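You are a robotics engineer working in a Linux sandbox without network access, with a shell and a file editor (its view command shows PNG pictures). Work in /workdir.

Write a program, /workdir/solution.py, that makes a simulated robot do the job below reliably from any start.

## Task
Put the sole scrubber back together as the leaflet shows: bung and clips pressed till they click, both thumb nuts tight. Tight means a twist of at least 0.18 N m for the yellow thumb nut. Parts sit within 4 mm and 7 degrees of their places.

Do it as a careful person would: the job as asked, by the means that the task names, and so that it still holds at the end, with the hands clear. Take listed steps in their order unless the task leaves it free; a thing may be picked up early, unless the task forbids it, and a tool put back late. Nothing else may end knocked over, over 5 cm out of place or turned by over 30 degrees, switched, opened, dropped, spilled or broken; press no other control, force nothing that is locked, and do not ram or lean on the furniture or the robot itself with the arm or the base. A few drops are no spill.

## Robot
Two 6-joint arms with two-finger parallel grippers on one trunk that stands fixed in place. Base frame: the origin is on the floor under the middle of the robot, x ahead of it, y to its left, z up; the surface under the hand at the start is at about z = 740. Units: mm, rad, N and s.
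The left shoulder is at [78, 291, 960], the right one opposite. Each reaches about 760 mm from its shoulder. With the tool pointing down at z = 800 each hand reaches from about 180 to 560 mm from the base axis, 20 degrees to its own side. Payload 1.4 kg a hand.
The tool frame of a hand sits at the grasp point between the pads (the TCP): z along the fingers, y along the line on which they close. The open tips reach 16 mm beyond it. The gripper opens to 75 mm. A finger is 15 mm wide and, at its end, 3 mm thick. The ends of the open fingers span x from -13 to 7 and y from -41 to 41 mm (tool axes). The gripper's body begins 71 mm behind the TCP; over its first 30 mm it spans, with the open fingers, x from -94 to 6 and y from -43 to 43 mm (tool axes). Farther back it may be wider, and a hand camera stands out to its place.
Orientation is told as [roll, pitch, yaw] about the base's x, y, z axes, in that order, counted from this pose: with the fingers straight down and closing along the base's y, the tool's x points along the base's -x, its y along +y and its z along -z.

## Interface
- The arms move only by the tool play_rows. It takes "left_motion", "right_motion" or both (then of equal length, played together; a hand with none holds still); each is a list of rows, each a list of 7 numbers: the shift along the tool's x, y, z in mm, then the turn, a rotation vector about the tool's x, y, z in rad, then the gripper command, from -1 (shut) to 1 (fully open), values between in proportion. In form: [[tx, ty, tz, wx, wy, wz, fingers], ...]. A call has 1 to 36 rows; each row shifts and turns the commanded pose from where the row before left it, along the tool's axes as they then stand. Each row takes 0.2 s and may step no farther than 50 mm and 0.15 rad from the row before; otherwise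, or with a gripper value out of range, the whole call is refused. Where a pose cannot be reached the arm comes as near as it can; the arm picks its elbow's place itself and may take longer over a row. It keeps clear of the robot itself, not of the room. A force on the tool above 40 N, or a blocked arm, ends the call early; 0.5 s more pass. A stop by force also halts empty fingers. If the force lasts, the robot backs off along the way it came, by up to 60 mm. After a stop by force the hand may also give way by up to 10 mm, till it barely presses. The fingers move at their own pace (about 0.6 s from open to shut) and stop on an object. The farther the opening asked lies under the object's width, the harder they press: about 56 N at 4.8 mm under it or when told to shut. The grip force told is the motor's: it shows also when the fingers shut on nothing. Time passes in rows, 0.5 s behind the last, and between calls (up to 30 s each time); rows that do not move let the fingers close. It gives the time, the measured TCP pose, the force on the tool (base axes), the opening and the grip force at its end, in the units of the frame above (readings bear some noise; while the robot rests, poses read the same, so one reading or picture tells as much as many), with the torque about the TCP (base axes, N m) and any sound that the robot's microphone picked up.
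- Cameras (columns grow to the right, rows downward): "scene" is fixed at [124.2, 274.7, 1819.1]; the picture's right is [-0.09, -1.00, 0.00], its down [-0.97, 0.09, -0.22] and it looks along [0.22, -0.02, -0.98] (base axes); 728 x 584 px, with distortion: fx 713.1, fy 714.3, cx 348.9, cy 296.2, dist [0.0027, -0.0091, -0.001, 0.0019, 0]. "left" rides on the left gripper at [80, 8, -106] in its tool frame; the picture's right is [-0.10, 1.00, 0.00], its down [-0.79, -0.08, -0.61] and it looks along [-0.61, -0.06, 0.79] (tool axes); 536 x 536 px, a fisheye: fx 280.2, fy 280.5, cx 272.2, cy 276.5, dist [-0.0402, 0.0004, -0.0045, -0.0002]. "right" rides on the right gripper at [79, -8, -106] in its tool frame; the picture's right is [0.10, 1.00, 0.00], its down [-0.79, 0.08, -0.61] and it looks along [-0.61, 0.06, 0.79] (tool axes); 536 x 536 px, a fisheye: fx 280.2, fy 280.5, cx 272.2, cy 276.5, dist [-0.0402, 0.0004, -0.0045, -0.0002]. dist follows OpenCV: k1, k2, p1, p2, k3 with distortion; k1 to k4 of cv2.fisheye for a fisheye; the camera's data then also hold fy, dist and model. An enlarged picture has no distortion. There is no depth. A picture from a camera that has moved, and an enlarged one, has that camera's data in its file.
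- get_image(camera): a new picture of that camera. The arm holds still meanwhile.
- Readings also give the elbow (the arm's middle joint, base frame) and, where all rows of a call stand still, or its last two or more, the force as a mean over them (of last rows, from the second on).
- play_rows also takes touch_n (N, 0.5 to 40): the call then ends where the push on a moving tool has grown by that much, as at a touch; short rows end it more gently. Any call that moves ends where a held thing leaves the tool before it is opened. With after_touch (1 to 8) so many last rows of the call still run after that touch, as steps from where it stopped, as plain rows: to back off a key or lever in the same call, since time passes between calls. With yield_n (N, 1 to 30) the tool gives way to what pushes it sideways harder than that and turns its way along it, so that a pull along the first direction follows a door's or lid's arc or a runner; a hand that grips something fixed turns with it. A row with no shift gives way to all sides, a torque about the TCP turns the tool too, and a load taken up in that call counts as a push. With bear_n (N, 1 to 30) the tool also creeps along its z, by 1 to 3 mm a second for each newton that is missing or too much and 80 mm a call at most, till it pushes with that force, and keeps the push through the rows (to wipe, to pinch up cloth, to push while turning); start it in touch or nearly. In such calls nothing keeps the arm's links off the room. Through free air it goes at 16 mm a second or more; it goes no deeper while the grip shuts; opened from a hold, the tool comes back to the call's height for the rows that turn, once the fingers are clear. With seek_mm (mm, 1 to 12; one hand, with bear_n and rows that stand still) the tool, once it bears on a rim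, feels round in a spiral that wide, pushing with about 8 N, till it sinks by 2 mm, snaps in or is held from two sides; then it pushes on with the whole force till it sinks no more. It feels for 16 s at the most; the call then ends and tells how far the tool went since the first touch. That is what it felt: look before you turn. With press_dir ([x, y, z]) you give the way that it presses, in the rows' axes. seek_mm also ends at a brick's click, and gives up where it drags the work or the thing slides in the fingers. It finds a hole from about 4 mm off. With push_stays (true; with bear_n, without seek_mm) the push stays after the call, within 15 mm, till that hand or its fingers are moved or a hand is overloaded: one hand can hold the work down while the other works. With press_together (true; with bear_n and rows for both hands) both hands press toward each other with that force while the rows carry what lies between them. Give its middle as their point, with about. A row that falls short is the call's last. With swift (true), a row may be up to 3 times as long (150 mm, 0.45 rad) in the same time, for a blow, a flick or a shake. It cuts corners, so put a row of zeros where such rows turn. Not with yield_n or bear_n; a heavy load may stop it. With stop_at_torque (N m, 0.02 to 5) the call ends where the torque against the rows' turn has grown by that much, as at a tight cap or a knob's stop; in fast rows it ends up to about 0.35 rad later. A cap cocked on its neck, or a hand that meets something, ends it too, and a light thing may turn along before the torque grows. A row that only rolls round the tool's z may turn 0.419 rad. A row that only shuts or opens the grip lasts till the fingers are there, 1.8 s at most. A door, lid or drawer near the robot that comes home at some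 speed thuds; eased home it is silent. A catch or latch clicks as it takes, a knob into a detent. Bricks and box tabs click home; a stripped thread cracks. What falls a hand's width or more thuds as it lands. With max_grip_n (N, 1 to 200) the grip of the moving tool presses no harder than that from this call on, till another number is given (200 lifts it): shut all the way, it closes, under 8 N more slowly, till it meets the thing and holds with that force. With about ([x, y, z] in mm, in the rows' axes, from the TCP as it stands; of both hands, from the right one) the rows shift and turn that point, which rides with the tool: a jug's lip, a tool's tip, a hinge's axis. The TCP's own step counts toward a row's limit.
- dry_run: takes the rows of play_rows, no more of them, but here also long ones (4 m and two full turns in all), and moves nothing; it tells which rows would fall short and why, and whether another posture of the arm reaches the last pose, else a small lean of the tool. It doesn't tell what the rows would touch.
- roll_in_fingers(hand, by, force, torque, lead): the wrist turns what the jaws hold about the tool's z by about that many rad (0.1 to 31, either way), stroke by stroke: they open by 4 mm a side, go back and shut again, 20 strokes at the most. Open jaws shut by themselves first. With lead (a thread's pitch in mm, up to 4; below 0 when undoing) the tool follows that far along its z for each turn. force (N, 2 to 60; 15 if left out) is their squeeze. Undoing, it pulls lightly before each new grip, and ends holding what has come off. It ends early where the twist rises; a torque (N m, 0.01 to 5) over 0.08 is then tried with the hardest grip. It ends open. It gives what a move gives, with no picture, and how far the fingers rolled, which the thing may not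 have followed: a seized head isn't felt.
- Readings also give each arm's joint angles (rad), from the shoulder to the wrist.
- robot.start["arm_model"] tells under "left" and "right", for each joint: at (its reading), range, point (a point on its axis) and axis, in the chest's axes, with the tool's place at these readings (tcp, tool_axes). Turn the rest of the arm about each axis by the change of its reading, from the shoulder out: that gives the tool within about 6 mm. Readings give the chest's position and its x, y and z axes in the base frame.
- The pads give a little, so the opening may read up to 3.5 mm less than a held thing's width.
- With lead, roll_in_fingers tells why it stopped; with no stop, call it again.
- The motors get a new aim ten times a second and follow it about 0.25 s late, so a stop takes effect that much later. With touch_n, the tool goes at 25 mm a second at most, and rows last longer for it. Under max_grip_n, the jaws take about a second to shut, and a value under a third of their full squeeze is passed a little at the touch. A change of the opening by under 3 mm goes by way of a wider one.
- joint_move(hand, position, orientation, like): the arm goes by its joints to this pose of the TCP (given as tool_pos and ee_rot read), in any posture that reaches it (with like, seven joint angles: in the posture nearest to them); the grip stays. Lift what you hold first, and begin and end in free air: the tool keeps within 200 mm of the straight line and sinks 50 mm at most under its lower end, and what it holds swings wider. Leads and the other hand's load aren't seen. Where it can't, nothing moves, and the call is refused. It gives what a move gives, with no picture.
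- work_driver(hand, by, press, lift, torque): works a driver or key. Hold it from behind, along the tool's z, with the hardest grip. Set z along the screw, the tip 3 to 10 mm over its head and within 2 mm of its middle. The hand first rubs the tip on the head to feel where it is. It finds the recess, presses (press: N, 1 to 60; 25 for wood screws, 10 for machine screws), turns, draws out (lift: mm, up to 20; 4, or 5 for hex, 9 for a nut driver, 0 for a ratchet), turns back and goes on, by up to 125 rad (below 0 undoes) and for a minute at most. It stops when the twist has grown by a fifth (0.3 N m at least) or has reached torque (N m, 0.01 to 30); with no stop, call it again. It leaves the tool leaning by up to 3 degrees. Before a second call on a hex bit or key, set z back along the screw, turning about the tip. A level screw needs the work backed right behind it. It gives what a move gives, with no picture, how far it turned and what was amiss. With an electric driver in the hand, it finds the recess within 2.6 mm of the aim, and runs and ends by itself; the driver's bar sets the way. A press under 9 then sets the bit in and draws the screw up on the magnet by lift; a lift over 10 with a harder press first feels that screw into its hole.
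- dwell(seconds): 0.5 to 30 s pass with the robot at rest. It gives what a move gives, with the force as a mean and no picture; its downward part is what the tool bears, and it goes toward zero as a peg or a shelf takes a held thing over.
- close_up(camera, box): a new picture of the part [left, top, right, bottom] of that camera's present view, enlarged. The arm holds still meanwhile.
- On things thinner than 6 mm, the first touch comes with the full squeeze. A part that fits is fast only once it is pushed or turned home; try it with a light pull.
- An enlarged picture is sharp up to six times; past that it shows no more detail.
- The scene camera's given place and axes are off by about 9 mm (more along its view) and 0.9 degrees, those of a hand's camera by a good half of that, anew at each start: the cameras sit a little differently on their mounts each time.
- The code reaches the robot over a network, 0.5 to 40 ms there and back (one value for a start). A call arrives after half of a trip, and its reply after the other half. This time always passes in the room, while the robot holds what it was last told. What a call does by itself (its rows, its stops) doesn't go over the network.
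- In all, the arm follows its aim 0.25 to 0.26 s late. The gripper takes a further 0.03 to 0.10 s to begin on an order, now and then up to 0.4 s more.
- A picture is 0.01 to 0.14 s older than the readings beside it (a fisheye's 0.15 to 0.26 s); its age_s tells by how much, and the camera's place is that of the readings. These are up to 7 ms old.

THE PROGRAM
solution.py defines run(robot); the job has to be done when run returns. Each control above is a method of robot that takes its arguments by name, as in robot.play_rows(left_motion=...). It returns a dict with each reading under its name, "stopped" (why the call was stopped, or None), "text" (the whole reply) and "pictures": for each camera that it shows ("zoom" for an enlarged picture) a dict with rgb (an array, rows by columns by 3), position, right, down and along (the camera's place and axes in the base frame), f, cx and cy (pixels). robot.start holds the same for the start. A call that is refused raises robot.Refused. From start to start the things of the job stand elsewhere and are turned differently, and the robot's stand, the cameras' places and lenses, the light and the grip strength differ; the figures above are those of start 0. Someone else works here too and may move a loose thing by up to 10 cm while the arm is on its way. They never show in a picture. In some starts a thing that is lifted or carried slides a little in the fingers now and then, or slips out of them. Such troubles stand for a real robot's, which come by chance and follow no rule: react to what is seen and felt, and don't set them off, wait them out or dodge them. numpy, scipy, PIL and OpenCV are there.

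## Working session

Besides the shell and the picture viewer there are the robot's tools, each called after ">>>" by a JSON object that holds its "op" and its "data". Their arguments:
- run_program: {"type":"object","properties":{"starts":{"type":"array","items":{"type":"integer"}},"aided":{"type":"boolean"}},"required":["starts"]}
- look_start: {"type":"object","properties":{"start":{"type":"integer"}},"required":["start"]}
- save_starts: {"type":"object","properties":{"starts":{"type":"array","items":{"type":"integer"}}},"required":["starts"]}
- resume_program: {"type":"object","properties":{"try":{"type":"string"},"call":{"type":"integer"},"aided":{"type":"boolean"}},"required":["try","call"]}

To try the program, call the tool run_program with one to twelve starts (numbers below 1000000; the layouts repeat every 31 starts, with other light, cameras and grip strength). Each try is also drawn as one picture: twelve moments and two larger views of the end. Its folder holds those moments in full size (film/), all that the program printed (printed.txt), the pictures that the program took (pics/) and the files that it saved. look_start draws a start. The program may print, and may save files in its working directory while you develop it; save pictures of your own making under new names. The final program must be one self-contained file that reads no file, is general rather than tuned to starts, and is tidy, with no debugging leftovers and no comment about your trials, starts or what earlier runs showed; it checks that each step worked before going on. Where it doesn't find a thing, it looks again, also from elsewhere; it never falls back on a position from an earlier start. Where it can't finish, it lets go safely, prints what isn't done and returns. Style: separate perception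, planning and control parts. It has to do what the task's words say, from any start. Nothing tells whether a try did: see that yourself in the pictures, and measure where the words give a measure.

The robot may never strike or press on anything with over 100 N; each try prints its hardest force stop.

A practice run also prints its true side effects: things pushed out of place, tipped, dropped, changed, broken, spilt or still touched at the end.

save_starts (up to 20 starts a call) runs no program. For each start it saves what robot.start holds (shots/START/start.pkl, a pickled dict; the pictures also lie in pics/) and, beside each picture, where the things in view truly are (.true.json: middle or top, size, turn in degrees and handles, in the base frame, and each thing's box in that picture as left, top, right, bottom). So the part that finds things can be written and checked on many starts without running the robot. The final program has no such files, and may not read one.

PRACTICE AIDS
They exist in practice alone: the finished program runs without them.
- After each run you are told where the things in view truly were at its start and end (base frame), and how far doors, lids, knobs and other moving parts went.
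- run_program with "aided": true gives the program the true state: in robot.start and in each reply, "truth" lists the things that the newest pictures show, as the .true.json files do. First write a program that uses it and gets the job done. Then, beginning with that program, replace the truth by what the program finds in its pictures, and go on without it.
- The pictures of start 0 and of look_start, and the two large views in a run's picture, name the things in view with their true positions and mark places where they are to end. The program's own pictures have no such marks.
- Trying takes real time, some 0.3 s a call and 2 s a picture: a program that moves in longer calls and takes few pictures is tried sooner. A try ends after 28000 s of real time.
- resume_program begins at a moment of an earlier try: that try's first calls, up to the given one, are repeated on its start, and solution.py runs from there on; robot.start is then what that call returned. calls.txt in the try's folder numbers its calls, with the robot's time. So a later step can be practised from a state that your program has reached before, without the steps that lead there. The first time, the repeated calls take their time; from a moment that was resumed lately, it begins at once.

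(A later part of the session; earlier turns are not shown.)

```bash
cd /workdir && cat src/p_plan.py
```

```text
# =============================================================================
# Planning
# =============================================================================

TILTS = np.radians(np.arange(-45, 76, 7.5))
TIP_CORNERS = np.array([(7, 0, 16), (-6, 0, 16), (-20, 0, 0)], float)
GAPS = ((10.0, 0.0), (6.0, 0.3), (3.5, 0.9))
RELEASE_GAP = 3.5
LEAST_SLACK, SAFE_SLACK, LEAST_ROOM = 1.5, 5.0, 0.2
STOPOVER_HEIGHT = 30.0
DRAG_REACH, DRAG_STEP, DRAG_GAP = 240.0, 30.0, 3.0
AWKWARD, RISKY, DEAD_END, IMPOSSIBLE = 2.5, 3.5, 10.0, 20.0
STROKE_STEP, STROKE_STEPS, STROKE_OPENING = math.radians(7.5), 16, 41.0
CLEAR_SIGHT = unit(vec(-0.3, 0, 1))


@functools.lru_cache(maxsize=None)
def gripper_skin(opening):
    """Points all over the gripper, and the room in mm that each should keep."""
    fingers = [solid.skin(5 if solid.middle[2] > -13 else 9) for solid in finger_solids(opening)]
    rest = [solid.skin(15) for solid in palm_solids(opening) + CAMERA_SOLIDS + [ROLL_MOTOR]]
    points = np.vstack(fingers + rest)
    return points, np.clip(2.5 + 0.1 * (16 - points[:, 2]), 2.5, 12), len(rest[-1])


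def hold_pose(hold, tilt):
    """The tool's pose in a part's frame when it holds the part with a tilt."""
    tool = tool_pose(np.zeros(3), hold.yaw, tilt)
    tool = tool.shifted(-tool(PAD))
    return tool.shifted(UP * (hold.tips - tool(TIP_CORNERS)[:, 2].min()))


def backed_off(tool):
    return tool.shifted(-45 * tool.R[:, 2])


@dataclass
class Held:
    """A part in a hand, with its pose in the tool's frame."""
    kind: Kind
    hand: str
    width: float
    grip: Pose

    def tool_for(self, pose, height=0.0):
        return pose.shifted(UP * height) @ self.grip.inv()


@dataclass
class Grasp:
    """A hand, a hold and a tilt for a kind of part."""
    kind: Kind
    hand: str
    hold: Hold
    tilt: float

    @property
    def cost(self):
        return self.hold.cost + 0.8 * abs(self.tilt - 0.25)

    def held(self, lift=np.zeros(3)):
        """The part as this grasp holds it, with the tool shifted along the part's axes."""
        return Held(self.kind, self.hand, self.hold.width, hold_pose(self.hold, self.tilt).shifted(lift).inv())


def grasps_of(kind):
    ways = itertools.product(HANDS, [hold for hold in kind.holds if hold.tips is not None], TILTS)
    return sorted((Grasp(kind, *way) for way in ways), key=lambda grasp: grasp.cost)


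@dataclass
class Move:
    """How a hand goes to a thing: its pose and opening there, and the shifts that it comes by and goes by."""
    hand: str
    tool: Pose
    opening: float
    way_in: list
    way_out: list
    cost: float

    @property
    def start(self):
        return self.tool.shifted(self.way_in[-1])

    @property
    def chain(self):
        return self.along([0, *self.way_in, sum(self.way_in) / 2, *self.way_out])

    def along(self, way):
        return [self.tool.shifted(shift) for shift in way]


@dataclass
class Pick(Move):
    """A move that takes a thing. One that is `askew` has a hold instead of a grasp, and the fingers turn the thing into line."""
    grasp: object
    held: Held

    @property
    def askew(self):
        return isinstance(self.grasp, Hold)


@dataclass
class Drag(Move):
    """A move that draws a thing along the table under a fingertip. That tip is planned to pass a little above it."""
    tip: np.ndarray


def bite(points):
    """How deep points in the tool's frame lie within the outline of the pads."""
    x, z = points[..., 0], points[..., 2]
    return np.min([16 - z, z + 19, 7 - x, 0.745 * (x + 6) - 0.667 * (z - 16)], axis=0)


def skewed_grips(kind, hold, settings):
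    """Tool poses in a part's frame, as stacks of turns and places, and what each costs for being skew or shallow.

    A setting tells which of the part's alike turns is meant, the swivel, incline and tilt of the tool, and the place
    of its pad's middle: across the hold's face, along the closing line, and in height.
    """
    frames = np.array(kind.alike)[settings[:, 0].astype(int)] @ turn_z(hold.yaw)
    turns = Rotation.from_euler("ZXY", settings[:, 1:4]).as_matrix() @ TOOL_DOWN
    places = settings[:, 4:7] - turns @ PAD
    face = grid(np.linspace(*hold.across, 9), [-hold.width / 2, hold.width / 2], np.linspace(*hold.height, 9))
    depth = bite((face - places[:, None]) @ turns).reshape(-1, 9, 2, 9).max(axis=(1, 3)).min(axis=1)
    skew = np.linalg.norm(settings[:, 1:3] * kind.telling[[2, 0]] * (1, 1.6), axis=1)
    cost = hold.cost + 2.5 * skew ** 2 + np.clip(1.6 - depth / 4.5, 0, 1) + 0.03 * np.abs(settings[:, 5])
    return frames @ turns, np.einsum("nij,nj->ni", frames, places), np.where(depth > 3, cost, np.inf)


def top_of(thing, offsets):
    """The points of a thing's top at some offsets from its middle, and whether it is flat there for a fingertip."""
    eye = thing.middle + 5000 * UP
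    places = np.pad(offsets, ((0, 0), (0, 1))) + vec((0, 0, 0), (4, 0, 0), (-4, 0, 0), (0, 4, 0), (0, -4, 0))[:, None]
    drops = cast(thing.kind.body, thing.pose.inv()(eye), unit(places.reshape(-1, 3) - 5000 * UP) @ thing.pose.R)[0]
    drops = np.minimum(drops, 6000).reshape(5, -1)
    return eye + places[0] - np.outer(drops[0], UP), (drops[0] < 6000) & (np.ptp(drops, axis=0) < 2.5)


def evolved(rate, bounds):
    """The possible settings that were bred for low cost, each with its cost. A bound is lowest, highest and scatter."""
    (low, high, scatter), random = np.transpose(bounds), np.random.default_rng(0)
    settings, kept, costs = random.uniform(low, high, (40000, len(low))), np.empty((0, len(low))), np.empty(0)
    for share in (1.5, 1, 1, 0.7, 0.5, 0.3, 0):
        kept, costs = np.vstack([kept, settings]), np.append(costs, rate(settings))
        best = np.argsort(costs)[:40]
        kept, costs = kept[best], costs[best]
        if costs[0] > IMPOSSIBLE + 15 * share:
            break
        settings = np.repeat(kept[:15], 30, axis=0)
        settings = np.clip(settings + share * random.normal(0, scatter, settings.shape), low, high)
    return [(setting, cost) for setting, cost in zip(kept, costs) if cost < IMPOSSIBLE]


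class Planner:
    """Chooses grips and paths that the arms reach and that keep clear of all that is known."""

    def __init__(self, calibration, world, without=None, besides=()):
        self.calibration, self.world = calibration, world
        placed = [*world.obstacles(without), (TRUNK, calibration.stand()), *((thing.kind.body, thing.pose) for thing in besides)]
        self.solids = [solid.placed(pose) for solids, pose in placed for solid in solids]

    def distance(self, points, enough, table=TABLE - 2):
        """Each point's distance from the table and the obstacles, as far as it is below `enough`."""
        flat = points.reshape(-1, 3).astype(np.float32)
        columns = np.ascontiguousarray(flat.T)
        distance = np.minimum(columns[2] - table, enough)
        for solid in self.solids:
            low, high = solid.corners.min(axis=0) - enough, solid.corners.max(axis=0) + enough
            near = np.nonzero((columns[2] < high[2]) & (columns[0] > low[0]) & (columns[0] < high[0])
                              & (columns[1] > low[1]) & (columns[1] < high[1]))[0]
            distance[near] = np.minimum(distance[near], solid.depth(flat[near]))
        return distance.reshape(points.shape[:-1])

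    def clearance(self, tools, joints, opening, load=None, least=0.0):
        """The share of the wanted room that the gripper and its load keep at each tool pose, 1 being all of it."""
        skin, wanted, motor = gripper_skin(round(opening))
        points = np.repeat(skin[None], len(tools), axis=0)
        unroll = Rotation.from_rotvec(joints[:, 5:] * UP * self.calibration.arms["left"].roll_sense).as_matrix()
        points[:, -motor:] = (points[:, -motor:] - ROLL_AXIS) @ unroll + ROLL_AXIS
        if load is not None:
            points = np.concatenate([points, np.repeat(load[None], len(tools), axis=0)], axis=1)
            wanted = np.concatenate([wanted, np.full(len(load), 2.0)])
        points = points @ np.array([tool.R.T for tool in tools]) + np.array([tool.p for tool in tools])[:, None]
        wanted = np.maximum(wanted, least)
        return np.minimum((self.distance(points, wanted.max()) / wanted).min(axis=1), 1)

    def costs(self, hand, chains, opening, graded=False):
        """What it costs to pass through each chain of tool poses, for want of reach and room.

        A chain that is impossible costs inf or, if `graded`, IMPOSSIBLE and the more the farther it is off.
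        """
        joints, slack = self.calibration.solve(hand, [tool for chain in chains for tool in chain])
        joints, slack = joints.reshape(len(chains), -1, 6), slack.reshape(len(chains), -1).min(axis=1)
        across, down = np.array([chain[0].R[2, 1:] for chain in chains]).T
        room = np.where((slack > (-40 if graded else LEAST_SLACK)) & (down < -0.3), 1.0, -9.0)
        for stage in range(joints.shape[1]):
            alive = np.nonzero(room > (-3 if graded else LEAST_ROOM))[0]
            if len(alive):
                tools = [chains[index][stage] for index in alive]
                room[alive] = np.minimum(room[alive], self.clearance(tools, joints[alive, stage], opening))
        costs = 3 * (1 - room) + np.maximum(1 - slack / 30, 0) + 2 * np.maximum(1 - slack / 7, 0)
        costs += 0.05 * np.abs(joints[:, 0, 5]) + 0.1 * np.abs(joints[:, 0, 4] - math.pi / 2) + 0.6 * np.abs(across)
        for tried in self.world.in_vain:
            gaps = np.array([(np.linalg.norm(chain[0].p - tried.p) / 50, np.linalg.norm(chain[0].R - tried.R) / 0.3) for chain in chains])
            costs += np.exp(-np.sum(gaps ** 2, axis=1))
        return costs + np.where((room > LEAST_ROOM) & (slack > LEAST_SLACK), 0, IMPOSSIBLE if graded else np.inf)

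    def best_pick(self, thing, grasp, near=None):
        """The cheapest way to take a thing with a grasp, or None."""
        kind, heights = thing.kind, thing.pose(thing.kind.corners)[:, 2]
        ways = []
        for part in (thing.pose @ Pose(R) for R in kind.alike):
            tool = grasp.held().tool_for(part)
            lift = max(heights.min() + 3 - tool(TIP_CORNERS)[:, 2].min(), 0)
            if lift < 6 and tool.R[2, 2] < -0.45 and abs(tool.R[2, 1]) < (0.6 if kind is ROLLER else 0.3):
                ways.append((grasp.held(lift * part.R[2]), tool.shifted(UP * lift)))
        best = None
        for gap, gap_cost in GAPS if ways else ():
            opening = min(grasp.hold.width + 2 * gap, WIDE_OPEN)
            picks = []
            for held, tool in ways:
                rise = max(heights.max() - tool(TIP_CORNERS)[:, 2].min() + 10, 32)
                cost = gap_cost + grasp.cost + (3 * near.gap(tool)[1] if near else 0)
                for slant, extra in ((UP, 0), (tool.R[:, 2] / tool.R[2, 2], 0.3)):
                    way = [UP * 12, UP * 12 + slant * rise]
                    picks.append(Pick(grasp.hand, tool, opening, way, way, cost + extra, grasp, held))
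            chains = [pick.along([0, pick.way_in[1] / 2, pick.way_in[1]]) for pick in picks]
            for pick, cost in zip(picks, self.costs(grasp.hand, chains, opening)):
                pick.cost += cost
            for pick in sorted(picks, key=lambda pick: pick.cost):
                if pick.cost >= (best.cost if best else np.inf):
                    break
                if self.lifts_freely(thing, pick):
                    best = pick
            if best and best.cost < grasp.cost + 0.5:
                break
        return best

    def lifts_freely(self, thing, pick):
        """Whether the palm spares the thing, and the thing comes out without brushing anything."""
        skin = thing.pose(thing.kind.skin)
        in_tool = pick.tool.inv()(skin)
        if min(solid.depth(in_tool).min() for solid in palm_solids(round(pick.opening))) < 6:
            return False
        distance = self.distance(np.stack([skin + shift for shift in np.linspace(*pick.way_out, 3)]), 4.0)
        return distance[1:].min() >= min(distance[0].min() - 0.5, 3.0)

    def pick_askew(self, thing, hand, hold, near=None):
        """The cheapest way to get any grip on a thing by a hold, or None."""
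        kind, top = thing.kind, thing.pose(thing.kind.corners)[:, 2].max()
        around = Planner(self.calibration, self.world, thing, [thing])
        openings = sorted({min(hold.width + 2 * gap, WIDE_OPEN) for gap in (3.5, 6, 10, 18)})

        def pick_of(tool, setting):
            slant = tool.R @ (math.sin(setting[8]), 0, -math.cos(setting[8]))
            length = np.clip((top + 10 - tool(TIP_CORNERS)[:, 2].min()) / max(slant[2], 0.1), 40, 60)
            return Pick(hand, tool, openings[int(setting[7])], [slant * 12, slant * length], [], 0.0, hold, None)

        def rate(settings):
            R, p, costs = skewed_grips(kind, hold, settings)
            R, p = thing.pose.R @ R, thing.pose(p)
            costs += 4 / (np.take(openings, settings[:, 7].astype(int)) - hold.width - 2 * np.abs(settings[:, 5])).clip(1, 20)
            costs += 3 * np.linalg.norm(R - near.R, axis=(1, 2)) if near else 0
            costs[(R[:, 2, 2] > -0.3) | (np.abs(R[:, 2, 1]) > (0.95 if kind is ROLLER else 0.5))] = np.inf
            return around.thinned_costs(hand, R, p, costs, lambda index: pick_of(Pose(R[index], p[index]), settings[index]))

        bounds = [(0, len(kind.alike) - 0.01, 0), (-0.6, 0.6, 0.07), (-0.5, 0.5, 0.07), (-math.pi, math.pi, 0.07),
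                  (hold.across[0] - 8, hold.across[1] + 8, 2), (-6, 6, 1.5), (hold.height[0] - 4, hold.height[1] + 8, 2),
                  (0, len(openings) - 0.01, 0.4), (-0.9, 0.9, 0.15)]
        for setting, cost in evolved(rate, bounds):
            (R,), (p,), _ = skewed_grips(kind, hold, setting[None])
            pick = pick_of(thing.pose @ Pose(R, p), setting)
            (R,), (p,), _ = skewed_grips(kind, hold, setting[None, :7] * (0, 0, 0, 1, 1, 0, 1))
            upward = Pose(min(kind.alike, key=lambda alike: round(alike[:, 2] @ R[:, 2], 2)))
            pick.held, pick.cost = Held(kind, hand, hold.width, Pose(R, p).inv() @ upward), cost
            if self.with_way_out(thing, pick):
                return pick
        return None

    def thinned_costs(self, hand, R, p, costs, move_of):
        """Adds the graded costs of the ways to many tool poses; the less promising ones are dropped early, at inf."""
        alive = np.nonzero(np.isfinite(costs))[0]
        if len(alive):
            slack = self.calibration.solve(hand, list(map(Pose, R[alive], p[alive])))[1]
            alive = alive[np.argsort(np.maximum(4 - slack, 0), kind="stable")[:min((slack > -25).sum(), 2000)]]
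        moves, total = {index: move_of(index) for index in alive}, costs
        for chain_of, count in ((lambda move: [move.tool], 2000), (lambda move: move.chain, 200)):
            alive, total = alive[np.argsort(total[alive])[:count]], np.full(len(costs), np.inf)
            for opening in {moves[index].opening for index in alive}:
< truncated lines 294-341 >
...e(gains, outlook + np.linalg.norm(shifts, axis=1) / 120, np.inf)

    def best_drag(self, thing):
        """The cheapest way to draw a thing to where it is easier to take, or None."""
        shifts, reach = level_shifts(DRAG_REACH, DRAG_STEP), thing.kind.shape.size / 2
        outlook, around = self.drag_outlook(thing, shifts), Planner(self.calibration, self.world, thing, [thing])

        def drags_of(hand, settings):
            """A setting: the tool's yaw, incline and tilt, the finger, its place on the thing, the shift and the way in."""
            R = Rotation.from_euler("ZXY", settings[:, :3]).as_matrix() @ TOOL_DOWN
            finger, ends = np.round(settings[:, 3]), KDTree(shifts[:, :2]).query(settings[:, 6:8])[1]
            tips = np.column_stack([0.5 - 6.5 * np.tanh(5 * R[:, 2, 0]), finger * (WIDE_OPEN / 2 + 1.2), np.full(len(R), 16)])
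            spots, flat = top_of(thing, settings[:, 4:6])
            p = spots + DRAG_GAP * UP - np.einsum("nij,nj->ni", R, tips)
            costs = outlook[ends] + np.linalg.norm(settings[:, 4:6], axis=1) / reach * 1.5 + 0.2 * np.abs(finger)

            def drag_of(index):
                slant, shift = vec(*settings[index, 8:], 1), shifts[ends[index]]
                return Drag(hand, Pose(R[index], p[index]), WIDE_OPEN * abs(finger[index]), [slant * 8, slant * 35],
                            [*np.linspace(0, shift, 8)[1:], shift + slant * 25], 0.0, tips[index])
            return R, p, np.where(flat & (R[:, 2, 2] < -0.3), costs, np.inf), drag_of

        bounds = [(-math.pi, math.pi, 0.1), (-0.9, 0.9, 0.07), (-1.1, 1.2, 0.07), (-1.4, 1.4, 0.15), *[(-reach / 1.5, reach / 1.5, 2)] * 2,
                  *[(-DRAG_REACH, DRAG_REACH, 20)] * 2, *[(-0.6, 0.6, 0.15)] * 2]
        found = [dataclasses.replace(drags_of(hand, setting[None])[3](0), cost=cost) for hand in HANDS
                 for setting, cost in evolved(lambda settings: around.thinned_costs(hand, *drags_of(hand, settings)), bounds)[:1]]
        return min(found, key=lambda drag: drag.cost, default=None)

    def lowering_costs(self, held, poses, height):
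        """What it costs to lower a held part from a height into each of some poses, and to let it go."""
        chains = [[held.tool_for(pose, z) for z in np.linspace(0, height, 2 + int(height / 35))] for pose in poses]
        level = [abs(chain[0].R[2, 1]) < 0.6 for chain in chains]
        return np.where(level, self.costs(held.hand, chains, held.width + 2 * RELEASE_GAP), np.inf)

    def best_place(self, held, seat, near=None):
        """The cheapest turn of a seat for a held part, and its cost."""
        turned = [seat @ Pose(R) for R in held.kind.alike]
        costs = self.lowering_costs(held, turned, hover_height(held.kind, seat))
        costs += [0.5 * near.gap(held.tool_for(pose))[1] if near else 0 for pose in turned]
        return turned[costs.argmin()], costs.min()

    def choose(self, thing, seats):
        """The cheapest way on for a thing: its cost, a Move, and for a Pick one of the seats or else a stopover."""
        picks, best = [], (np.inf, None, None)
        for grasp in grasps_of(thing.kind):
            pick = self.best_pick(thing, grasp) if grasp.cost < best[0] else None
            picks += [pick] if pick else []
            for seat in seats if pick and pick.cost < best[0] else ():
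                best = min(best, (pick.cost + self.best_place(pick.held, seat)[1], pick, seat), key=cost_of)
        picks = best_few(picks, lambda pick: (pick.cost, pick.grasp))
        if not picks or picks[0].cost > AWKWARD:
            holds = {hold.width: hold for hold in thing.kind.holds[::-1]}.values()
            picks += filter(None, (self.pick_askew(thing, hand, hold) for hand in HANDS for hold in holds))
            picks.sort(key=lambda pick: pick.cost)
        if picks and best[0] > picks[0].cost + 2:
            cost, index, pose = self.best_stopover([(pick.cost, pick.held) for pick in picks], seats)
            best = min(best, (cost + 1, picks[index], pose), key=cost_of)
        drag = self.best_drag(thing) if not picks or picks[0].cost > RISKY else None
        return (drag.cost + 2, drag, None) if drag and drag.cost + 2 < best[0] else best

    def best_stopover(self, ways, seats):
        """Where on the table a part is best set down, to be gripped anew for one of some seats.

        It can be held in several `ways`, each with its cost. Gives the cost, the way's index and the part's pose.
        """
        kind = ways[0][1].kind
        onward = [(grasp.cost + min(self.best_place(grasp.held(), seat)[1] for seat in seats), grasp) for grasp in grasps_of(kind)]
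        onward = [(cost, grasp.held()) for cost, grasp in best_few(onward, lambda pair: pair) if cost < np.inf]
        good_enough = ways[0][0] + min(map(cost_of, onward), default=DEAD_END) + 0.8
        best, spots = (np.inf, 0, None), self.free_spots(kind, [held.hand for _, held in ways[:1] + onward[:1]])
        for rest in kind.rests:
            for x, y, _ in spots:
                poses = [kind.resting(yaw @ rest @ flip, x, y, TABLE) for flip in TWO_WAYS for yaw in ROUND]
                down = np.array([cost + self.lowering_costs(held, poses, STOPOVER_HEIGHT) for cost, held in ways])
                down += self.crowding(kind, poses)
                if down.min() >= best[0]:
                    continue
                up = np.full(len(poses), DEAD_END + ways[0][0] + poses[0].lean)
                for cost, held in onward:
                    up = np.minimum(up, cost + self.lowering_costs(held, poses, STOPOVER_HEIGHT + 15))
                up = up.min() if kind.alike is ROUND and rest is kind.rests[0] else np.minimum(up, np.roll(up, len(ROUND)))
                way, index = np.unravel_index((down + up).argmin(), down.shape)
                best = min(best, ((down + up).min(), way, poses[index]), key=cost_of)
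                if best[0] < good_enough:
                    return best
            if best[0] < DEAD_END + ways[0][0]:
                break
        return best

    def crowding(self, kind, poses):
        """What it costs that a part in each of some poses comes near to other things or to the table's edge."""
        skins = np.array([pose(kind.skin[::3]) for pose in poses])
        room = self.distance(skins, 20, -np.inf).min(axis=1)
        return np.where((room > 6) & on_table(skins).all(axis=1), 1 - room / 20, np.inf)

    def free_spots(self, kind, hands):
        """Places on the table with room for a part, those in easy reach of some hands first."""
        spots = grid(*(np.arange(*span, 30) for span in TABLE_TOP), [TABLE + 4])
        room = max(np.median(kind.shape.high - kind.shape.low) / 2 + 10, 42)
        spots = spots[on_table(spots, room - 5) & (self.distance(spots, room, -np.inf) >= room)]
        feet = [self.calibration.stand()(self.calibration.arms[hand].foot) for hand in hands]
        awkward = sum((np.linalg.norm((spots - foot)[:, :2], axis=1) - 400) ** 2 for foot in feet)
        return spots[np.argsort(awkward)[:40]]

    def best_stroke(self, seat):
        """The cheapest long clockwise stroke round a seated nut: its cost, the hand, and the tool's poses."""
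        best = np.inf, None, None
        for grasp in grasps_of(NUT):
            if grasp.cost > best[0]:
                break
            tools = [grasp.held().tool_for(seat @ Pose(turn_z(-angle))) for angle in np.arange(0, 6.28, STROKE_STEP)]
            along = self.costs(grasp.hand, [[tool, tool.shifted(UP * 4)] for tool in tools], STROKE_OPENING)
            worst = self.costs(grasp.hand, [[backed_off(tool)] for tool in tools], STROKE_OPENING)
            for count in range(1, STROKE_STEPS + 2):
                worst = np.maximum(worst, np.roll(along, 1 - count))
                first = worst.argmin()
                cost = grasp.cost + worst[first] + 2.5 * (STROKE_STEPS + 1) / count
                best = min(best, (cost, grasp.hand, (2 * tools)[first:first + count]), key=cost_of) if count > 4 else best
        return best

    def first_free(self, hand, tools, room):
        """The first of some tool poses that the arm reaches and that keeps so much room, or None."""
        joints, slack = self.calibration.solve(hand, tools)
        for tool, angles in itertools.compress(zip(tools, joints), slack > 2 * SAFE_SLACK):
            if self.clearance([tool], angles[None], WIDE_OPEN, least=room)[0] >= 1:
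                return tool
        return None

    def share_in_sight(self, eye, points):
        """The share of some points that no obstacle hides from an eye."""
        spokes = points - eye
        return np.mean(cast(self.solids, eye, unit(spokes))[0] > np.linalg.norm(spokes, axis=1) - 2)

    def lookout(self, hand, target, sights=(), earlier=()):
        """The cost and the tool pose for a camera to look down on a target and see some points, unlike some earlier eyes."""
        toward = target - self.calibration.stand()(self.calibration.arms[hand].foot)
        bearing = turn_z(math.atan2(toward[1], toward[0]))
        slants = grid((-0.9, -0.65, -0.45, -0.3, -0.15, 0, 0.2), (-0.6, -0.3, 0, 0.3, 0.6), [1])
        eyes = (target + vec(240, 280, 330, 400, 500)[:, None, None] * unit(slants) @ bearing.T).reshape(-1, 3)
        distances, sight_lines = np.linalg.norm(target - eyes, axis=1), unit(target - eyes)
        eye_costs = np.abs(distances - 280) / 250 + np.abs(np.arccos(-sight_lines[:, 2]) - 0.15)
        eye_costs += sum(np.maximum(1 - np.linalg.norm(eyes - other, axis=1) / 100, 0) for other in earlier)
        eye_costs += [5 * (1 - self.share_in_sight(eye, sights)) if len(sights) else 0 for eye in eyes]
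        angles = grid((0, -0.3, -0.6, -0.9), both_ways(2, 0.4), np.arange(-0.6, 0.5, 0.2))
        turns = bearing @ Rotation.from_euler("YZY", angles).as_matrix() @ TOOL_DOWN
        seen = sight_lines @ turns
        costs = eye_costs + 1.5 * np.arccos(np.minimum(seen @ CLEAR_SIGHT, 1)) + np.abs(angles) @ vec([0.4], [0.2], [0])
        places = eyes - (turns @ self.calibration.mounts[hand].p)[:, None]
        costs[(seen[..., 0] < -0.38 * seen[..., 2]) | (seen @ self.calibration.mounts[hand].R[:, 2] < 0.68)] = np.inf
        costs[places[..., 2] < STUD_TOP + 45] = np.inf
        order = np.argsort(costs, axis=None)[:np.isfinite(costs).sum()]
        options = {Pose(turns[i], places[i, j]): costs[i, j] for i, j in zip(*np.unravel_index(order, costs.shape))}
        tool = self.first_free(hand, list(options), 45)
        return options.get(tool, np.inf), tool

    def chance_of_finding(self, places, last_seen):
        """How likely a missing thing is at each of some places: most where it was last seen or nothing was ever seen."""
        feet = [self.calibration.stand()(arm.foot) for arm in self.calibration.arms.values()]
        remote = np.min([np.linalg.norm((places - foot)[..., :2], axis=-1) for foot in feet], axis=0)
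        chance = (1 + 5.0 * self.world.unseen) * np.clip((780 - remote) / 100, 0, 1) * np.exp(-(places[..., 0] / 400) ** 2)
        if last_seen is not None:
            chance += 20 * np.exp(-np.sum((places - last_seen)[..., :2] ** 2, axis=-1) / 110 ** 2)
        return chance * (self.distance(places + 5 * UP, 9, -np.inf) > 8) * (places[..., 1] < 200)

    def parking(self, hand):
        """A tool pose that leaves the table to the other arm."""
        foot = self.calibration.arms[hand].foot
        bearings = np.sign(foot[1]) * vec(1.1, 0.9, 1.3, 1.5, 0.7, 1.7, 0.5)
        tools = [self.calibration.stand() @ tool_pose((*(foot + turn_z(bearing)[:, 0] * 235)[:2], 1015), bearing)
                 for bearing in bearings]
        return self.first_free(hand, tools, 70) or self.first_free(hand, tools, 35) or tools[0]

    def route(self, hand, start, goal, opening, load=None):
        """Joint angles to pass through from one set to another, and the share of the wanted room that they keep."""
        ends = [start, goal]
        tools = [self.calibration.tool(hand, joints) for joints in ends]
        enough = self.clearance(tools, np.array(ends), opening, load, 14).min() - 0.05
        ways = [[], *([a] for end in tools for a in self.raised(hand, end))]
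        ways += [[a, b] for a in self.raised(hand, tools[0]) for b in self.raised(hand, tools[1])]
        ways = sorted(([start, *way, goal] for way in ways), key=lambda way: sum(map(joint_gap, way, way[1:])))
        rooms, best, best_room = {}, None, -np.inf
        for way in ways:
            room = 1.0
            for a, b in zip(way, way[1:]):
                key = a.tobytes(), b.tobytes()
                if key not in rooms and room > best_room:
                    joints = np.linspace(a, b, math.ceil(joint_gap(a, b) / 18) + 2)
                    clear = self.clearance([self.calibration.tool(hand, q) for q in joints], joints, opening, load, 14)
                    rooms[key] = min(clear.min(), self.calibration.arms[hand].room(joints).min() / SAFE_SLACK)
                room = min(room, rooms.get(key, -np.inf))
            if room > best_room:
                best, best_room = way, room
            if room >= enough:
                break
        return best, best_room

    def raised(self, hand, tool):
        """Joint angles that hold the tool higher, and nearer to the arm's foot where that is needed."""
        inward = unit((self.calibration.stand()(self.calibration.arms[hand].foot) - tool.p) * (1, 1, 0))
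        found = []
        for height in (z for z in (30, 75, 120, 165, 215) if z > tool.p[2] - 20):
            pulls = [tool.shifted(UP * (height - tool.p[2]) + inward * pull) for pull in (0, 25, 50, 90, 140, 200, -50, -100)]
            joints, slack = self.calibration.solve(hand, pulls)
            found += list(joints[slack > SAFE_SLACK][[0, 2] if (slack > SAFE_SLACK).sum() > 2 else slice(1)])
        return found


def cost_of(option):
    return option[0]


def best_few(options, cost_and_grasp):
    """The cheapest option for each hand, hold and rough tilt, the cheapest first."""
    kept = {}
    for option in sorted(options, key=lambda option: cost_and_grasp(option)[0]):
        grasp = cost_and_grasp(option)[1]
        kept.setdefault((grasp.hand, grasp.hold, grasp.tilt // 0.39), option)
    return list(kept.values())[:6]


def next_tap(kind, landings):
    """The likeliest offset of an opening from its expected place, after a part has missed it at some offsets."""
    offsets = level_shifts(6, 0.25)
    chance = 1 / (1 + np.sum(offsets ** 2, axis=1) / 6) ** 2
    for landing in landings:
        chance *= 1 - 0.92 * np.exp(-0.7 * np.sum(((offsets - landing)[:, :2] / kind.play) ** 2, axis=1) ** 2)
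    return offsets[chance.argmax()]


def joint_gap(a, b):
    """About how many mm the gripper goes between two sets of joint angles."""
    return np.linalg.norm((b - a) * (450, 450, 400, 250, 200, 130))


def hover_height(kind, seat):
    """How far above its seat a part waits before it goes in."""
    return max(kind.entry, -seat.p[2] + 5) + 16
```

```bash
cd /workdir && sed -n 290,345p src/p_plan.py
```

```text
        moves, total = {index: move_of(index) for index in alive}, costs
        for chain_of, count in ((lambda move: [move.tool], 2000), (lambda move: move.chain, 200)):
            alive, total = alive[np.argsort(total[alive])[:count]], np.full(len(costs), np.inf)
            for opening in {moves[index].opening for index in alive}:
                group = [index for index in alive if moves[index].opening == opening]
                total[group] = costs[group] + self.costs(hand, [chain_of(moves[index]) for index in group], opening, True)
        return total

    def with_way_out(self, thing, pick):
        """A pick with the straightest way up that frees the thing, or None."""
        inward = unit((self.calibration.stand()(self.calibration.arms[pick.hand].foot) - pick.tool.p) * (1, 1, 0))
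        for slant in (UP, UP + 0.15 * inward, UP + 0.4 * inward, pick.way_in[0] / pick.way_in[0][2]):
            pick.way_out = [slant * 12, slant * 45]
            chain = pick.along(np.linspace(*pick.way_out, 3))
            if self.costs(pick.hand, [chain], pick.held.width)[0] < np.inf and self.lifts_freely(thing, pick):
                return pick
        return None

    def move_again(self, thing, move, shift):
        """A move like an earlier one for a thing that turned out to lie a little shifted, or None."""
        if isinstance(move, Drag):
            return dataclasses.replace(move, tool=move.tool.shifted(shift)) if np.linalg.norm(shift) < 5 else None
        if move.askew:
            return self.pick_askew(thing, move.hand, move.grasp, move.tool)
        return self.best_pick(thing, move.grasp, move.tool)

    def release_opening(self, held, tool):
        """How wide the fingers should open to leave a part: as wide as there is room for."""
        chain = [tool, tool.shifted(UP * 15), tool.shifted(UP * 30)]
        openings = [(min(held.width + 2 * gap, WIDE_OPEN), cost) for gap, cost in GAPS]
        return min((cost + self.costs(held.hand, [chain], opening, True)[0], opening) for opening, cost in openings)[1]

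    def awkwardness(self, kind, pose):
        """What the best plain grip on an upright part would cost."""
        costs = []
        for grasp in (grasp for grasp in grasps_of(kind) if grasp.tilt in TILTS[::2]):
            tools = [grasp.held().tool_for(pose @ Pose(R)) for R in kind.alike[::2 if kind.alike is ROUND else 1]]
            chains = [[tool, tool.shifted(45 * UP)] for tool in tools]
            costs.append(grasp.cost + self.costs(grasp.hand, chains, grasp.hold.width + 12).min())
        return min(costs)

    def drag_outlook(self, thing, shifts):
        """How far from an easy grip a thing would be after each of some shifts; inf where it is blocked or no nearer."""
        kind, skin, level = thing.kind, thing.pose(thing.kind.skin[::3]), self.world.level_at(thing.middle)
        room = self.distance(skin + np.linspace(0, shifts, 17)[:, :, None], 8, -np.inf).min(axis=2)
        free = (room.min(axis=0) >= min(room[0, 0] - 0.5, 5)) & on_table(thing.middle + shifts, kind.shape.size / 2 + 10)
        free &= self.world.level_at(thing.middle + shifts) > level - 10
        pose = kind.resting(turn_z(thing.pose.yaw), *thing.middle[:2], level)
        costs = np.array([self.awkwardness(kind, pose.shifted(shift)) if clear else np.inf for shift, clear in zip(shifts, free)])
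        outlook = np.min(costs + np.linalg.norm(shifts[:, None] - shifts, axis=2) / 50, axis=1)
        gains = free & (outlook < outlook[len(shifts) // 2] - 0.5)
        return np.where(gains, outlook + np.linalg.norm(shifts, axis=1) / 120, np.inf)

    def best_drag(self, thing):
        """The cheapest way to draw a thing to where it is easier to take, or None."""
        shifts, reach = level_shifts(DRAG_REACH, DRAG_STEP), thing.kind.shape.size / 2
```

```bash
cd /workdir && cat src/t_handle.py src/z_main.py
```

```text
# =============================================================================
# Control: taking and setting parts
# =============================================================================

TAPS_PER_LOOK = 4
LIGHT_PUSH, DRAG_PUSH = 3.0, 4.5
CLIP_INSET, CLIP_OUTSET = 2.3, 2.5


def outward_of(kind, seat):
    """The way from a clip's seat to its end plate; no way for other parts."""
    return vec(np.sign(seat.p[0]) * (kind is CLIP), 0, 0)


class Handler(Station):
    """Takes parts from the table and sets them into their seats."""

    def study(self, arm, thing):
        """Looks closely at a loose thing; gives it as it lies now, or None if it is gone."""
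        world, kind = self.world, thing.kind
        screens = world.screens() + world.bodies(thing)
        capture = self.look(arm)
        level = max(world.level_at(thing.middle), thing.pose(kind.corners)[:, 2].min() - 4)
        seen = identify([self.calibration.shot(capture).behind(screens)], kind, thing.middle, level, 14)
        note("study", kind.name, round(seen.score, 2), seen.middle - thing.middle)  #DEV
        world.loose.remove(thing)
        if seen.score > 0.6:
            zoom = self.zoom(capture, seen.pose(kind.corners)).behind(screens)
            fit = fit_any_rest(zoom, kind, [seen.pose, thing.pose], level)
            show_part("rest", zoom, kind, fit, seen.pose)  #DEV
            if fit.share > 0.27:
                world.loose.append(Thing(kind, fit.pose, max(seen.score, 0.9)))
                return world.loose[-1]
        world.doubted.append(thing)
        self.last_seen = thing.middle
        world.take_in([self.calibration.shot(capture).behind(world.screens())], kind)
        return None

    def approach(self, thing, move):
        """Looks at a thing and takes a hand up to it; gives the thing and the move as they are now, or None for either."""
        arm, skin = self.arms[move.hand], thing.pose(thing.kind.skin[::3])
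        hidden = self.planner(thing).share_in_sight(move.start(self.calibration.mounts[arm.hand].p), skin) < 0.6
        if not (hidden and self.look_from_above(skin, thing=thing)):
            self.travel(arm, move.start, opening=move.opening)
        seen = self.study(self.busy, thing)
        if seen is None or np.linalg.norm(seen.middle - thing.middle) > 20:
            return seen, None
        planned, move = move, self.planner(seen).move_again(seen, move, seen.middle - thing.middle)
        if not move:
            return seen, None
        if hidden or move.start.gap(planned.start)[1] > 0.3:
            self.travel(arm, move.start, opening=move.opening)
            self.look(arm)
        near, far = move.along(move.way_in)
        arm.asked = move.opening
        arm.glide([far, near])
        arm.settle(near, PAD, 1.2, tries=2)
        return seen, move

    def drag(self, thing, move):
        """Draws a thing along the table under a fingertip."""
        thing, move = self.approach(thing, move)
        if not move:
            return
        arm, sunk = self.arms[move.hand], -(DRAG_GAP + 2) * UP
        arm.push([move.tool.shifted(sunk)], move.tip, -DRAG_PUSH * UP)
        first = arm.tool(move.tip)
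        note("drag from", first - thing.middle, arm.reply[arm.hand + "_force"])  #DEV
        try:
            arm.push([move.tool.shifted(sunk + move.way_out[-2])], move.tip, -DRAG_PUSH * UP)
        finally:
            thing.pose = thing.pose.shifted((arm.tool(move.tip) - first) * (1, 1, 0))
        note("drag to", arm.tool(move.tip) - first, "of", move.way_out[-2], arm.reply[arm.hand + "_force"])  #DEV
        arm.relax()
        arm.glide([arm.tool.shifted(move.way_out[-1] - move.way_out[-2])])

    def take(self, thing, pick):
        """Picks a thing up; gives it as Held, or None if it wasn't where it was expected or wasn't caught."""
        thing, pick = self.approach(thing, pick)
        if not pick:
            return None
        arm = self.arms[pick.hand]
        arm.glide([pick.tool], 5)
        arm.settle(pick.tool, PAD, 1.2, tries=2)
        note("at part", pick.tool.inv()(arm.tool.p), np.degrees(pick.tool.gap(arm.tool)[1]).round(2))  #DEV
        grip = arm.tool.inv() @ pick.tool @ pick.held.grip
        if pick.tool.gap(arm.tool)[0] < 4:
            arm.grip(0)
            note("gripped", arm.opening, "of", pick.held.width, pick.tool.inv()(arm.tool.p), arm.reply[arm.hand + "_grasp_force"])  #DEV
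        if not -5 < arm.opening - pick.held.width < 2:
            self.world.in_vain.append(pick.tool)
            arm.grip(pick.opening)
            arm.relax()
            arm.glide(pick.along(pick.way_in))
            return None
        self.world.loose.remove(thing)
        self.held = dataclasses.replace(pick.held, grip=grip.shifted((0, -grip(thing.kind.middle)[1], 0)))
        arm.relax()
        arm.glide(pick.along(pick.way_out))
        return self.held

    def inspect(self, held):
        """Looks at the scrubber and at the held part, and tells how far that part lay from where it was thought to."""
        arm, kind = self.arms[held.hand], held.kind
        capture = self.look(arm, [(kind.body, arm.tool @ held.grip)])
        expected = arm.tool @ held.grip
        zoom = self.zoom(capture, expected(kind.corners)).behind(self.world.screens())
        fit = fit_held(zoom, kind, arm.tool, held.grip)
        show_part("held", zoom, kind, fit, expected, [(SCRUBBER_BODY + [drum(7.4, (-53, -52), centre=(0, WELL_Y))], Pose())])  #DEV
        if fit.share < 0.2:
            return 0.0
        held.grip = arm.tool.inv() @ fit.pose
        distance, angle = kind.gap(expected, fit.pose)
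        return distance + 100 * angle

    def bring(self, held, seat):
        """Carries a part over a seat and sees how it lies; gives the seat as it is best turned for that, or None."""
        arm, kind, hover = self.arms[held.hand], held.kind, None
        for _ in range(3):
            turned, cost = self.planner().best_place(held, seat, hover)
            if cost == np.inf:
                return None
            hover = held.tool_for(turned, hover_height(kind, seat))
            self.travel(arm, hover, held.grip(kind.skin))
            if self.inspect(held) < 12:
                return turned
        return None

    def offset(self, held, seat):
        return self.arms[held.hand].tool(held.grip.p) - seat.p

    def enter_upright(self, held, aim):
        """Lines a held part up just over its opening and lets it a little way in."""
        arm, kind = self.arms[held.hand], held.kind
        arm.glide([held.tool_for(aim, kind.entry + 7)], 8)
        arm.settle(held.tool_for(aim, kind.entry + 3.5), held.grip.p, 0.6, 3, max(kind.shape.size / 2, 50))
        state(self, arm, held, aim, "settled")  #DEV
        arm.feel_along([held.tool_for(aim, min(kind.entry - 8, kind.inside - 4))], 2.5)

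    def enter_by_corner(self, held, aim):
        """Dips a corner of a close-fitting plate into its opening, slides it against both walls and levels it there."""
        arm, mouth, half = self.arms[held.hand], aim.shifted(UP * held.kind.entry), held.kind.corners.max(axis=0) * (1, 1, 0)
        ways = []
        for side in grid((-1, 1), (-1, 1), [0]):
            leaning = mouth.turned(np.cross(UP, side * 4 / (half + UP)), mouth.p + side * half)
            poses = [leaning.shifted(side * along + UP * z) for along, z in ((-2.5, 9), (-2.5, 4), (-2.5, -4), (6, -4))]
            ways.append([held.tool_for(pose) for pose in (*poses, mouth.shifted(side * 6 - UP * 12))])
        over, near, *inward = ways[self.planner().costs(arm.hand, ways, held.width).argmin()]
        arm.glide([over], 8)
        arm.settle(near, held.grip.p, 0.7, 3, 100)
        state(self, arm, held, aim, "settled")  #DEV
        arm.feel_along(inward, 3)

    def press_home(self, held, seat):
        """Presses a part that is in its opening down, a clip along its end plate, and tells whether it went home."""
        arm, kind, outward = self.arms[held.hand], held.kind, outward_of(held.kind, seat)
        aim = seat.shifted(CLIP_OUTSET * outward)
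        way = [held.tool_for(aim, self.offset(held, seat)[2])] if outward.any() else []
        arm.sounds.clear()
        with contextlib.suppress(Stopped):
            for force in (LIGHT_PUSH, *kind.forces):
                arm.push([*way, held.tool_for(aim)], held.grip.p, 1.5 * outward - force * UP)
                state(self, arm, held, seat, f"pressed {force:.0f}")  #DEV
                way, height = [], self.offset(held, seat)[2]
                if (arm.latched() if kind.clicks else height < 3) or (force > 20 and height > 3):
                    break
        return arm.latched() if kind.clicks else self.offset(held, seat)[2] < min(kind.inside, 12)

    def set_in(self, held, seat, landings):
        """Feels for a seat's opening and takes a part home; notes where it landed in vain, and tells whether it is home."""
        arm, kind = self.arms[held.hand], held.kind
        middle, drift = seat.shifted(-CLIP_INSET * outward_of(kind, seat)), np.zeros(3)
        for _ in range(TAPS_PER_LOOK):
            aim = middle.shifted(next_tap(kind, landings) - drift)
            (self.enter_by_corner if kind is SIEVE else self.enter_upright)(held, aim)
            state(self, arm, held, seat, "entered")  #DEV
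            landing = self.offset(held, middle)
            if landing[2] < kind.inside and self.press_home(held, seat):
                return True
            if kind is not SIEVE:
                drift = (drift + np.clip(landing + middle.p - aim.p, -2, 2) * (1, 1, 0)) / 2
            landings.append(aim.p - middle.p if kind is SIEVE else landing)
            arm.relax()
            arm.feel_along([arm.tool.shifted(UP * (kind.entry + 8 - self.offset(held, seat)[2]))], 6)
            if landing[2] < kind.inside < kind.entry:
                break
        arm.glide([held.tool_for(seat, hover_height(kind, seat))])
        return False

    def let_go(self, held, rise):
        arm = self.arms[held.hand]
        arm.relax(arm.bend_for(held.grip.p, -LIGHT_PUSH * UP * held.kind.clicks))
        arm.grip(self.planner().release_opening(held, arm.tool))
        self.held = None
        arm.glide([arm.tool.shifted(UP * rise)])

    def stopover_for(self, held):
        return self.planner().best_stopover([(0.0, held)], self.world.free_seats(held.kind))[2]

    def set_down(self, held, pose):
        """Sets a held part down on the table, in another pose if it turns out to lie differently in the fingers."""
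        arm, kind = self.arms[held.hand], held.kind
        self.travel(arm, held.tool_for(pose, STOPOVER_HEIGHT), held.grip(kind.skin))
        if self.inspect(held) > 12:
            pose = self.stopover_for(held) or pose
            self.travel(arm, held.tool_for(pose, STOPOVER_HEIGHT), held.grip(kind.skin))
            self.inspect(held)
        arm.glide([held.tool_for(pose, 10)])
        arm.settle(held.tool_for(pose, 6), held.grip.p, 1.5, tries=2)
        arm.feel_along([held.tool_for(pose, -5)], 2.5)
        state(self, arm, held, pose, "set down")  #DEV
        self.world.loose.append(Thing(kind, pose, 1.0))
        self.let_go(held, STOPOVER_HEIGHT + 10)

    def view_seated(self, arm, kind, seat):
        """A fit of a part that should sit in a seat, from where the hand stands."""
        capture = self.look(arm, [(kind.body, seat)])
        others = [(solids, pose) for solids, pose in self.world.screens() if solids is not kind.body]
        zoom = self.zoom(capture, seat(kind.corners)).behind(others)
        fit = fit_seated(zoom, kind, seat)
        show_part("done", zoom, kind, fit, seat)  #DEV
        tell_truth(self, kind)  #DEV
        return fit


# =============================================================================
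# The job
# =============================================================================

ATTEMPTS = 16
LOOKS_PER_GRIP = 3


class Job(Fitter):
    """Puts the parts in, one after the other, and copes with what goes wrong."""

    def mount(self, kind):
        """Gets one more part of a kind into its seat, and a nut tight."""
        world, done = self.world, len(self.world.seated)
        world.in_vain.clear()
        for _ in range(ATTEMPTS):
            with self.guarded():
                if len(world.seated) == done:
                    self.advance(kind)
                if len(world.seated) > done and (kind is not NUT or self.tighten(world.seated[-1][1])):
                    return
        raise Unfinished(f"the {kind.name} would not go into its place")

    def advance(self, kind):
        """Takes a part, unless one is held, and brings it to its seat or to a stopover."""
        if not self.held:
            thing, move, self.goal = self.choose(kind)
            (self.drag if isinstance(move, Drag) else self.take)(thing, move)
        if not self.held:
            return
        if self.goal in kind.seats:
            self.fit_in(self.held, self.goal)
        else:
            self.set_down(self.held, self.goal)

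    def choose(self, kind):
        """The thing to take next, how to take it and where to; what lies on the scrubber comes first."""
        world, seats = self.world, self.world.free_seats(kind)
        for thorough in (False, True):
            if thorough or world.lacks(kind):
                self.search_for(kind, thorough)
            options = []
            for thing in world.candidates(kind)[:len(seats)]:
                cost, pick, goal = self.planner(thing).choose(thing, seats)
                note("PLAN", kind.name, thing.middle, "cost %.1f" % cost, pick and (pick.hand, 'drag' if isinstance(pick, Drag) else 'askew' if pick.askew else round(math.degrees(pick.grasp.tilt)), pick.opening), goal and goal.p)  #DEV
                cost += 20 * (world.level_at(thing.middle) <= BOARD_TOP) + 40 * (world.credit(thing) < 0.7)
                options += [(cost, thing, pick, goal)] if pick else []
            if options:
                return min(options, key=cost_of)[1:]
        raise Unfinished(f"no {kind.name} was found where a hand can take it")

    def fit_in(self, held, seat):
        """Sets a held part into a seat and lets it go; failing that, makes a place on the table its goal."""
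        landings = []
        for _ in range(LOOKS_PER_GRIP):
            grip, turned = held.grip, self.bring(held, seat)
            checkpoint("hover", self)  #DEV
            if turned is None:
                break
            if grip.gap(held.grip)[0] > 1.5:
                landings.clear()
            if self.set_in(held, turned, landings):
                self.world.seated.append((held.kind, seat))
                self.let_go(held, hover_height(held.kind, seat))
                self.confirm(self.arms[held.hand], held.kind, turned)
                return
        self.goal = self.stopover_for(held) or seat

    def confirm(self, arm, kind, seat):
        """Looks whether the part that was set in last sits right, and counts it as loose again if it doesn't."""
        sprung = kind.clicks and not arm.latched()
        fit = self.view_seated(arm, kind, seat)
        if fit.share < 0.25 and self.look_from_above(seat(kind.middle)[None]):
            fit = self.view_seated(self.busy, kind, seat)
        distance, angle = kind.gap(seat, fit.pose)
        if sprung or fit.share > 0.45 and (distance > 4 or angle > math.radians(7)):
            self.world.seated.pop()
            self.world.loose.append(Thing(kind, fit.pose, 1.0))
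        elif fit.share < 0.2 and not kind.clicks:
            self.world.seated.pop()
            self.last_seen = seat.p

    def finish(self):
        """Sets down whatever is still held, and takes the hands clear."""
        for _ in range(3):
            with self.guarded():
                if self.held:
                    pose = self.stopover_for(self.held)
                    self.set_down(self.held, pose) if pose else self.let_go(self.held, 0)
                for arm in self.arms.values():
                    self.park(arm)
                return


def run(robot):
    job, remaining = Job(robot), [kind for kind in STEPS for _ in kind.seats]
    try:
        job.survey()
        while remaining:
            checkpoint("step", job, remaining)  #DEV
            job.mount(remaining[0])
            remaining.pop(0)
    except (Unfinished, Stopped, robot.Refused) as trouble:
        print(f"Stopped early: {trouble}. Not done: {', '.join(kind.name for kind in remaining)}.")
    job.finish()
```

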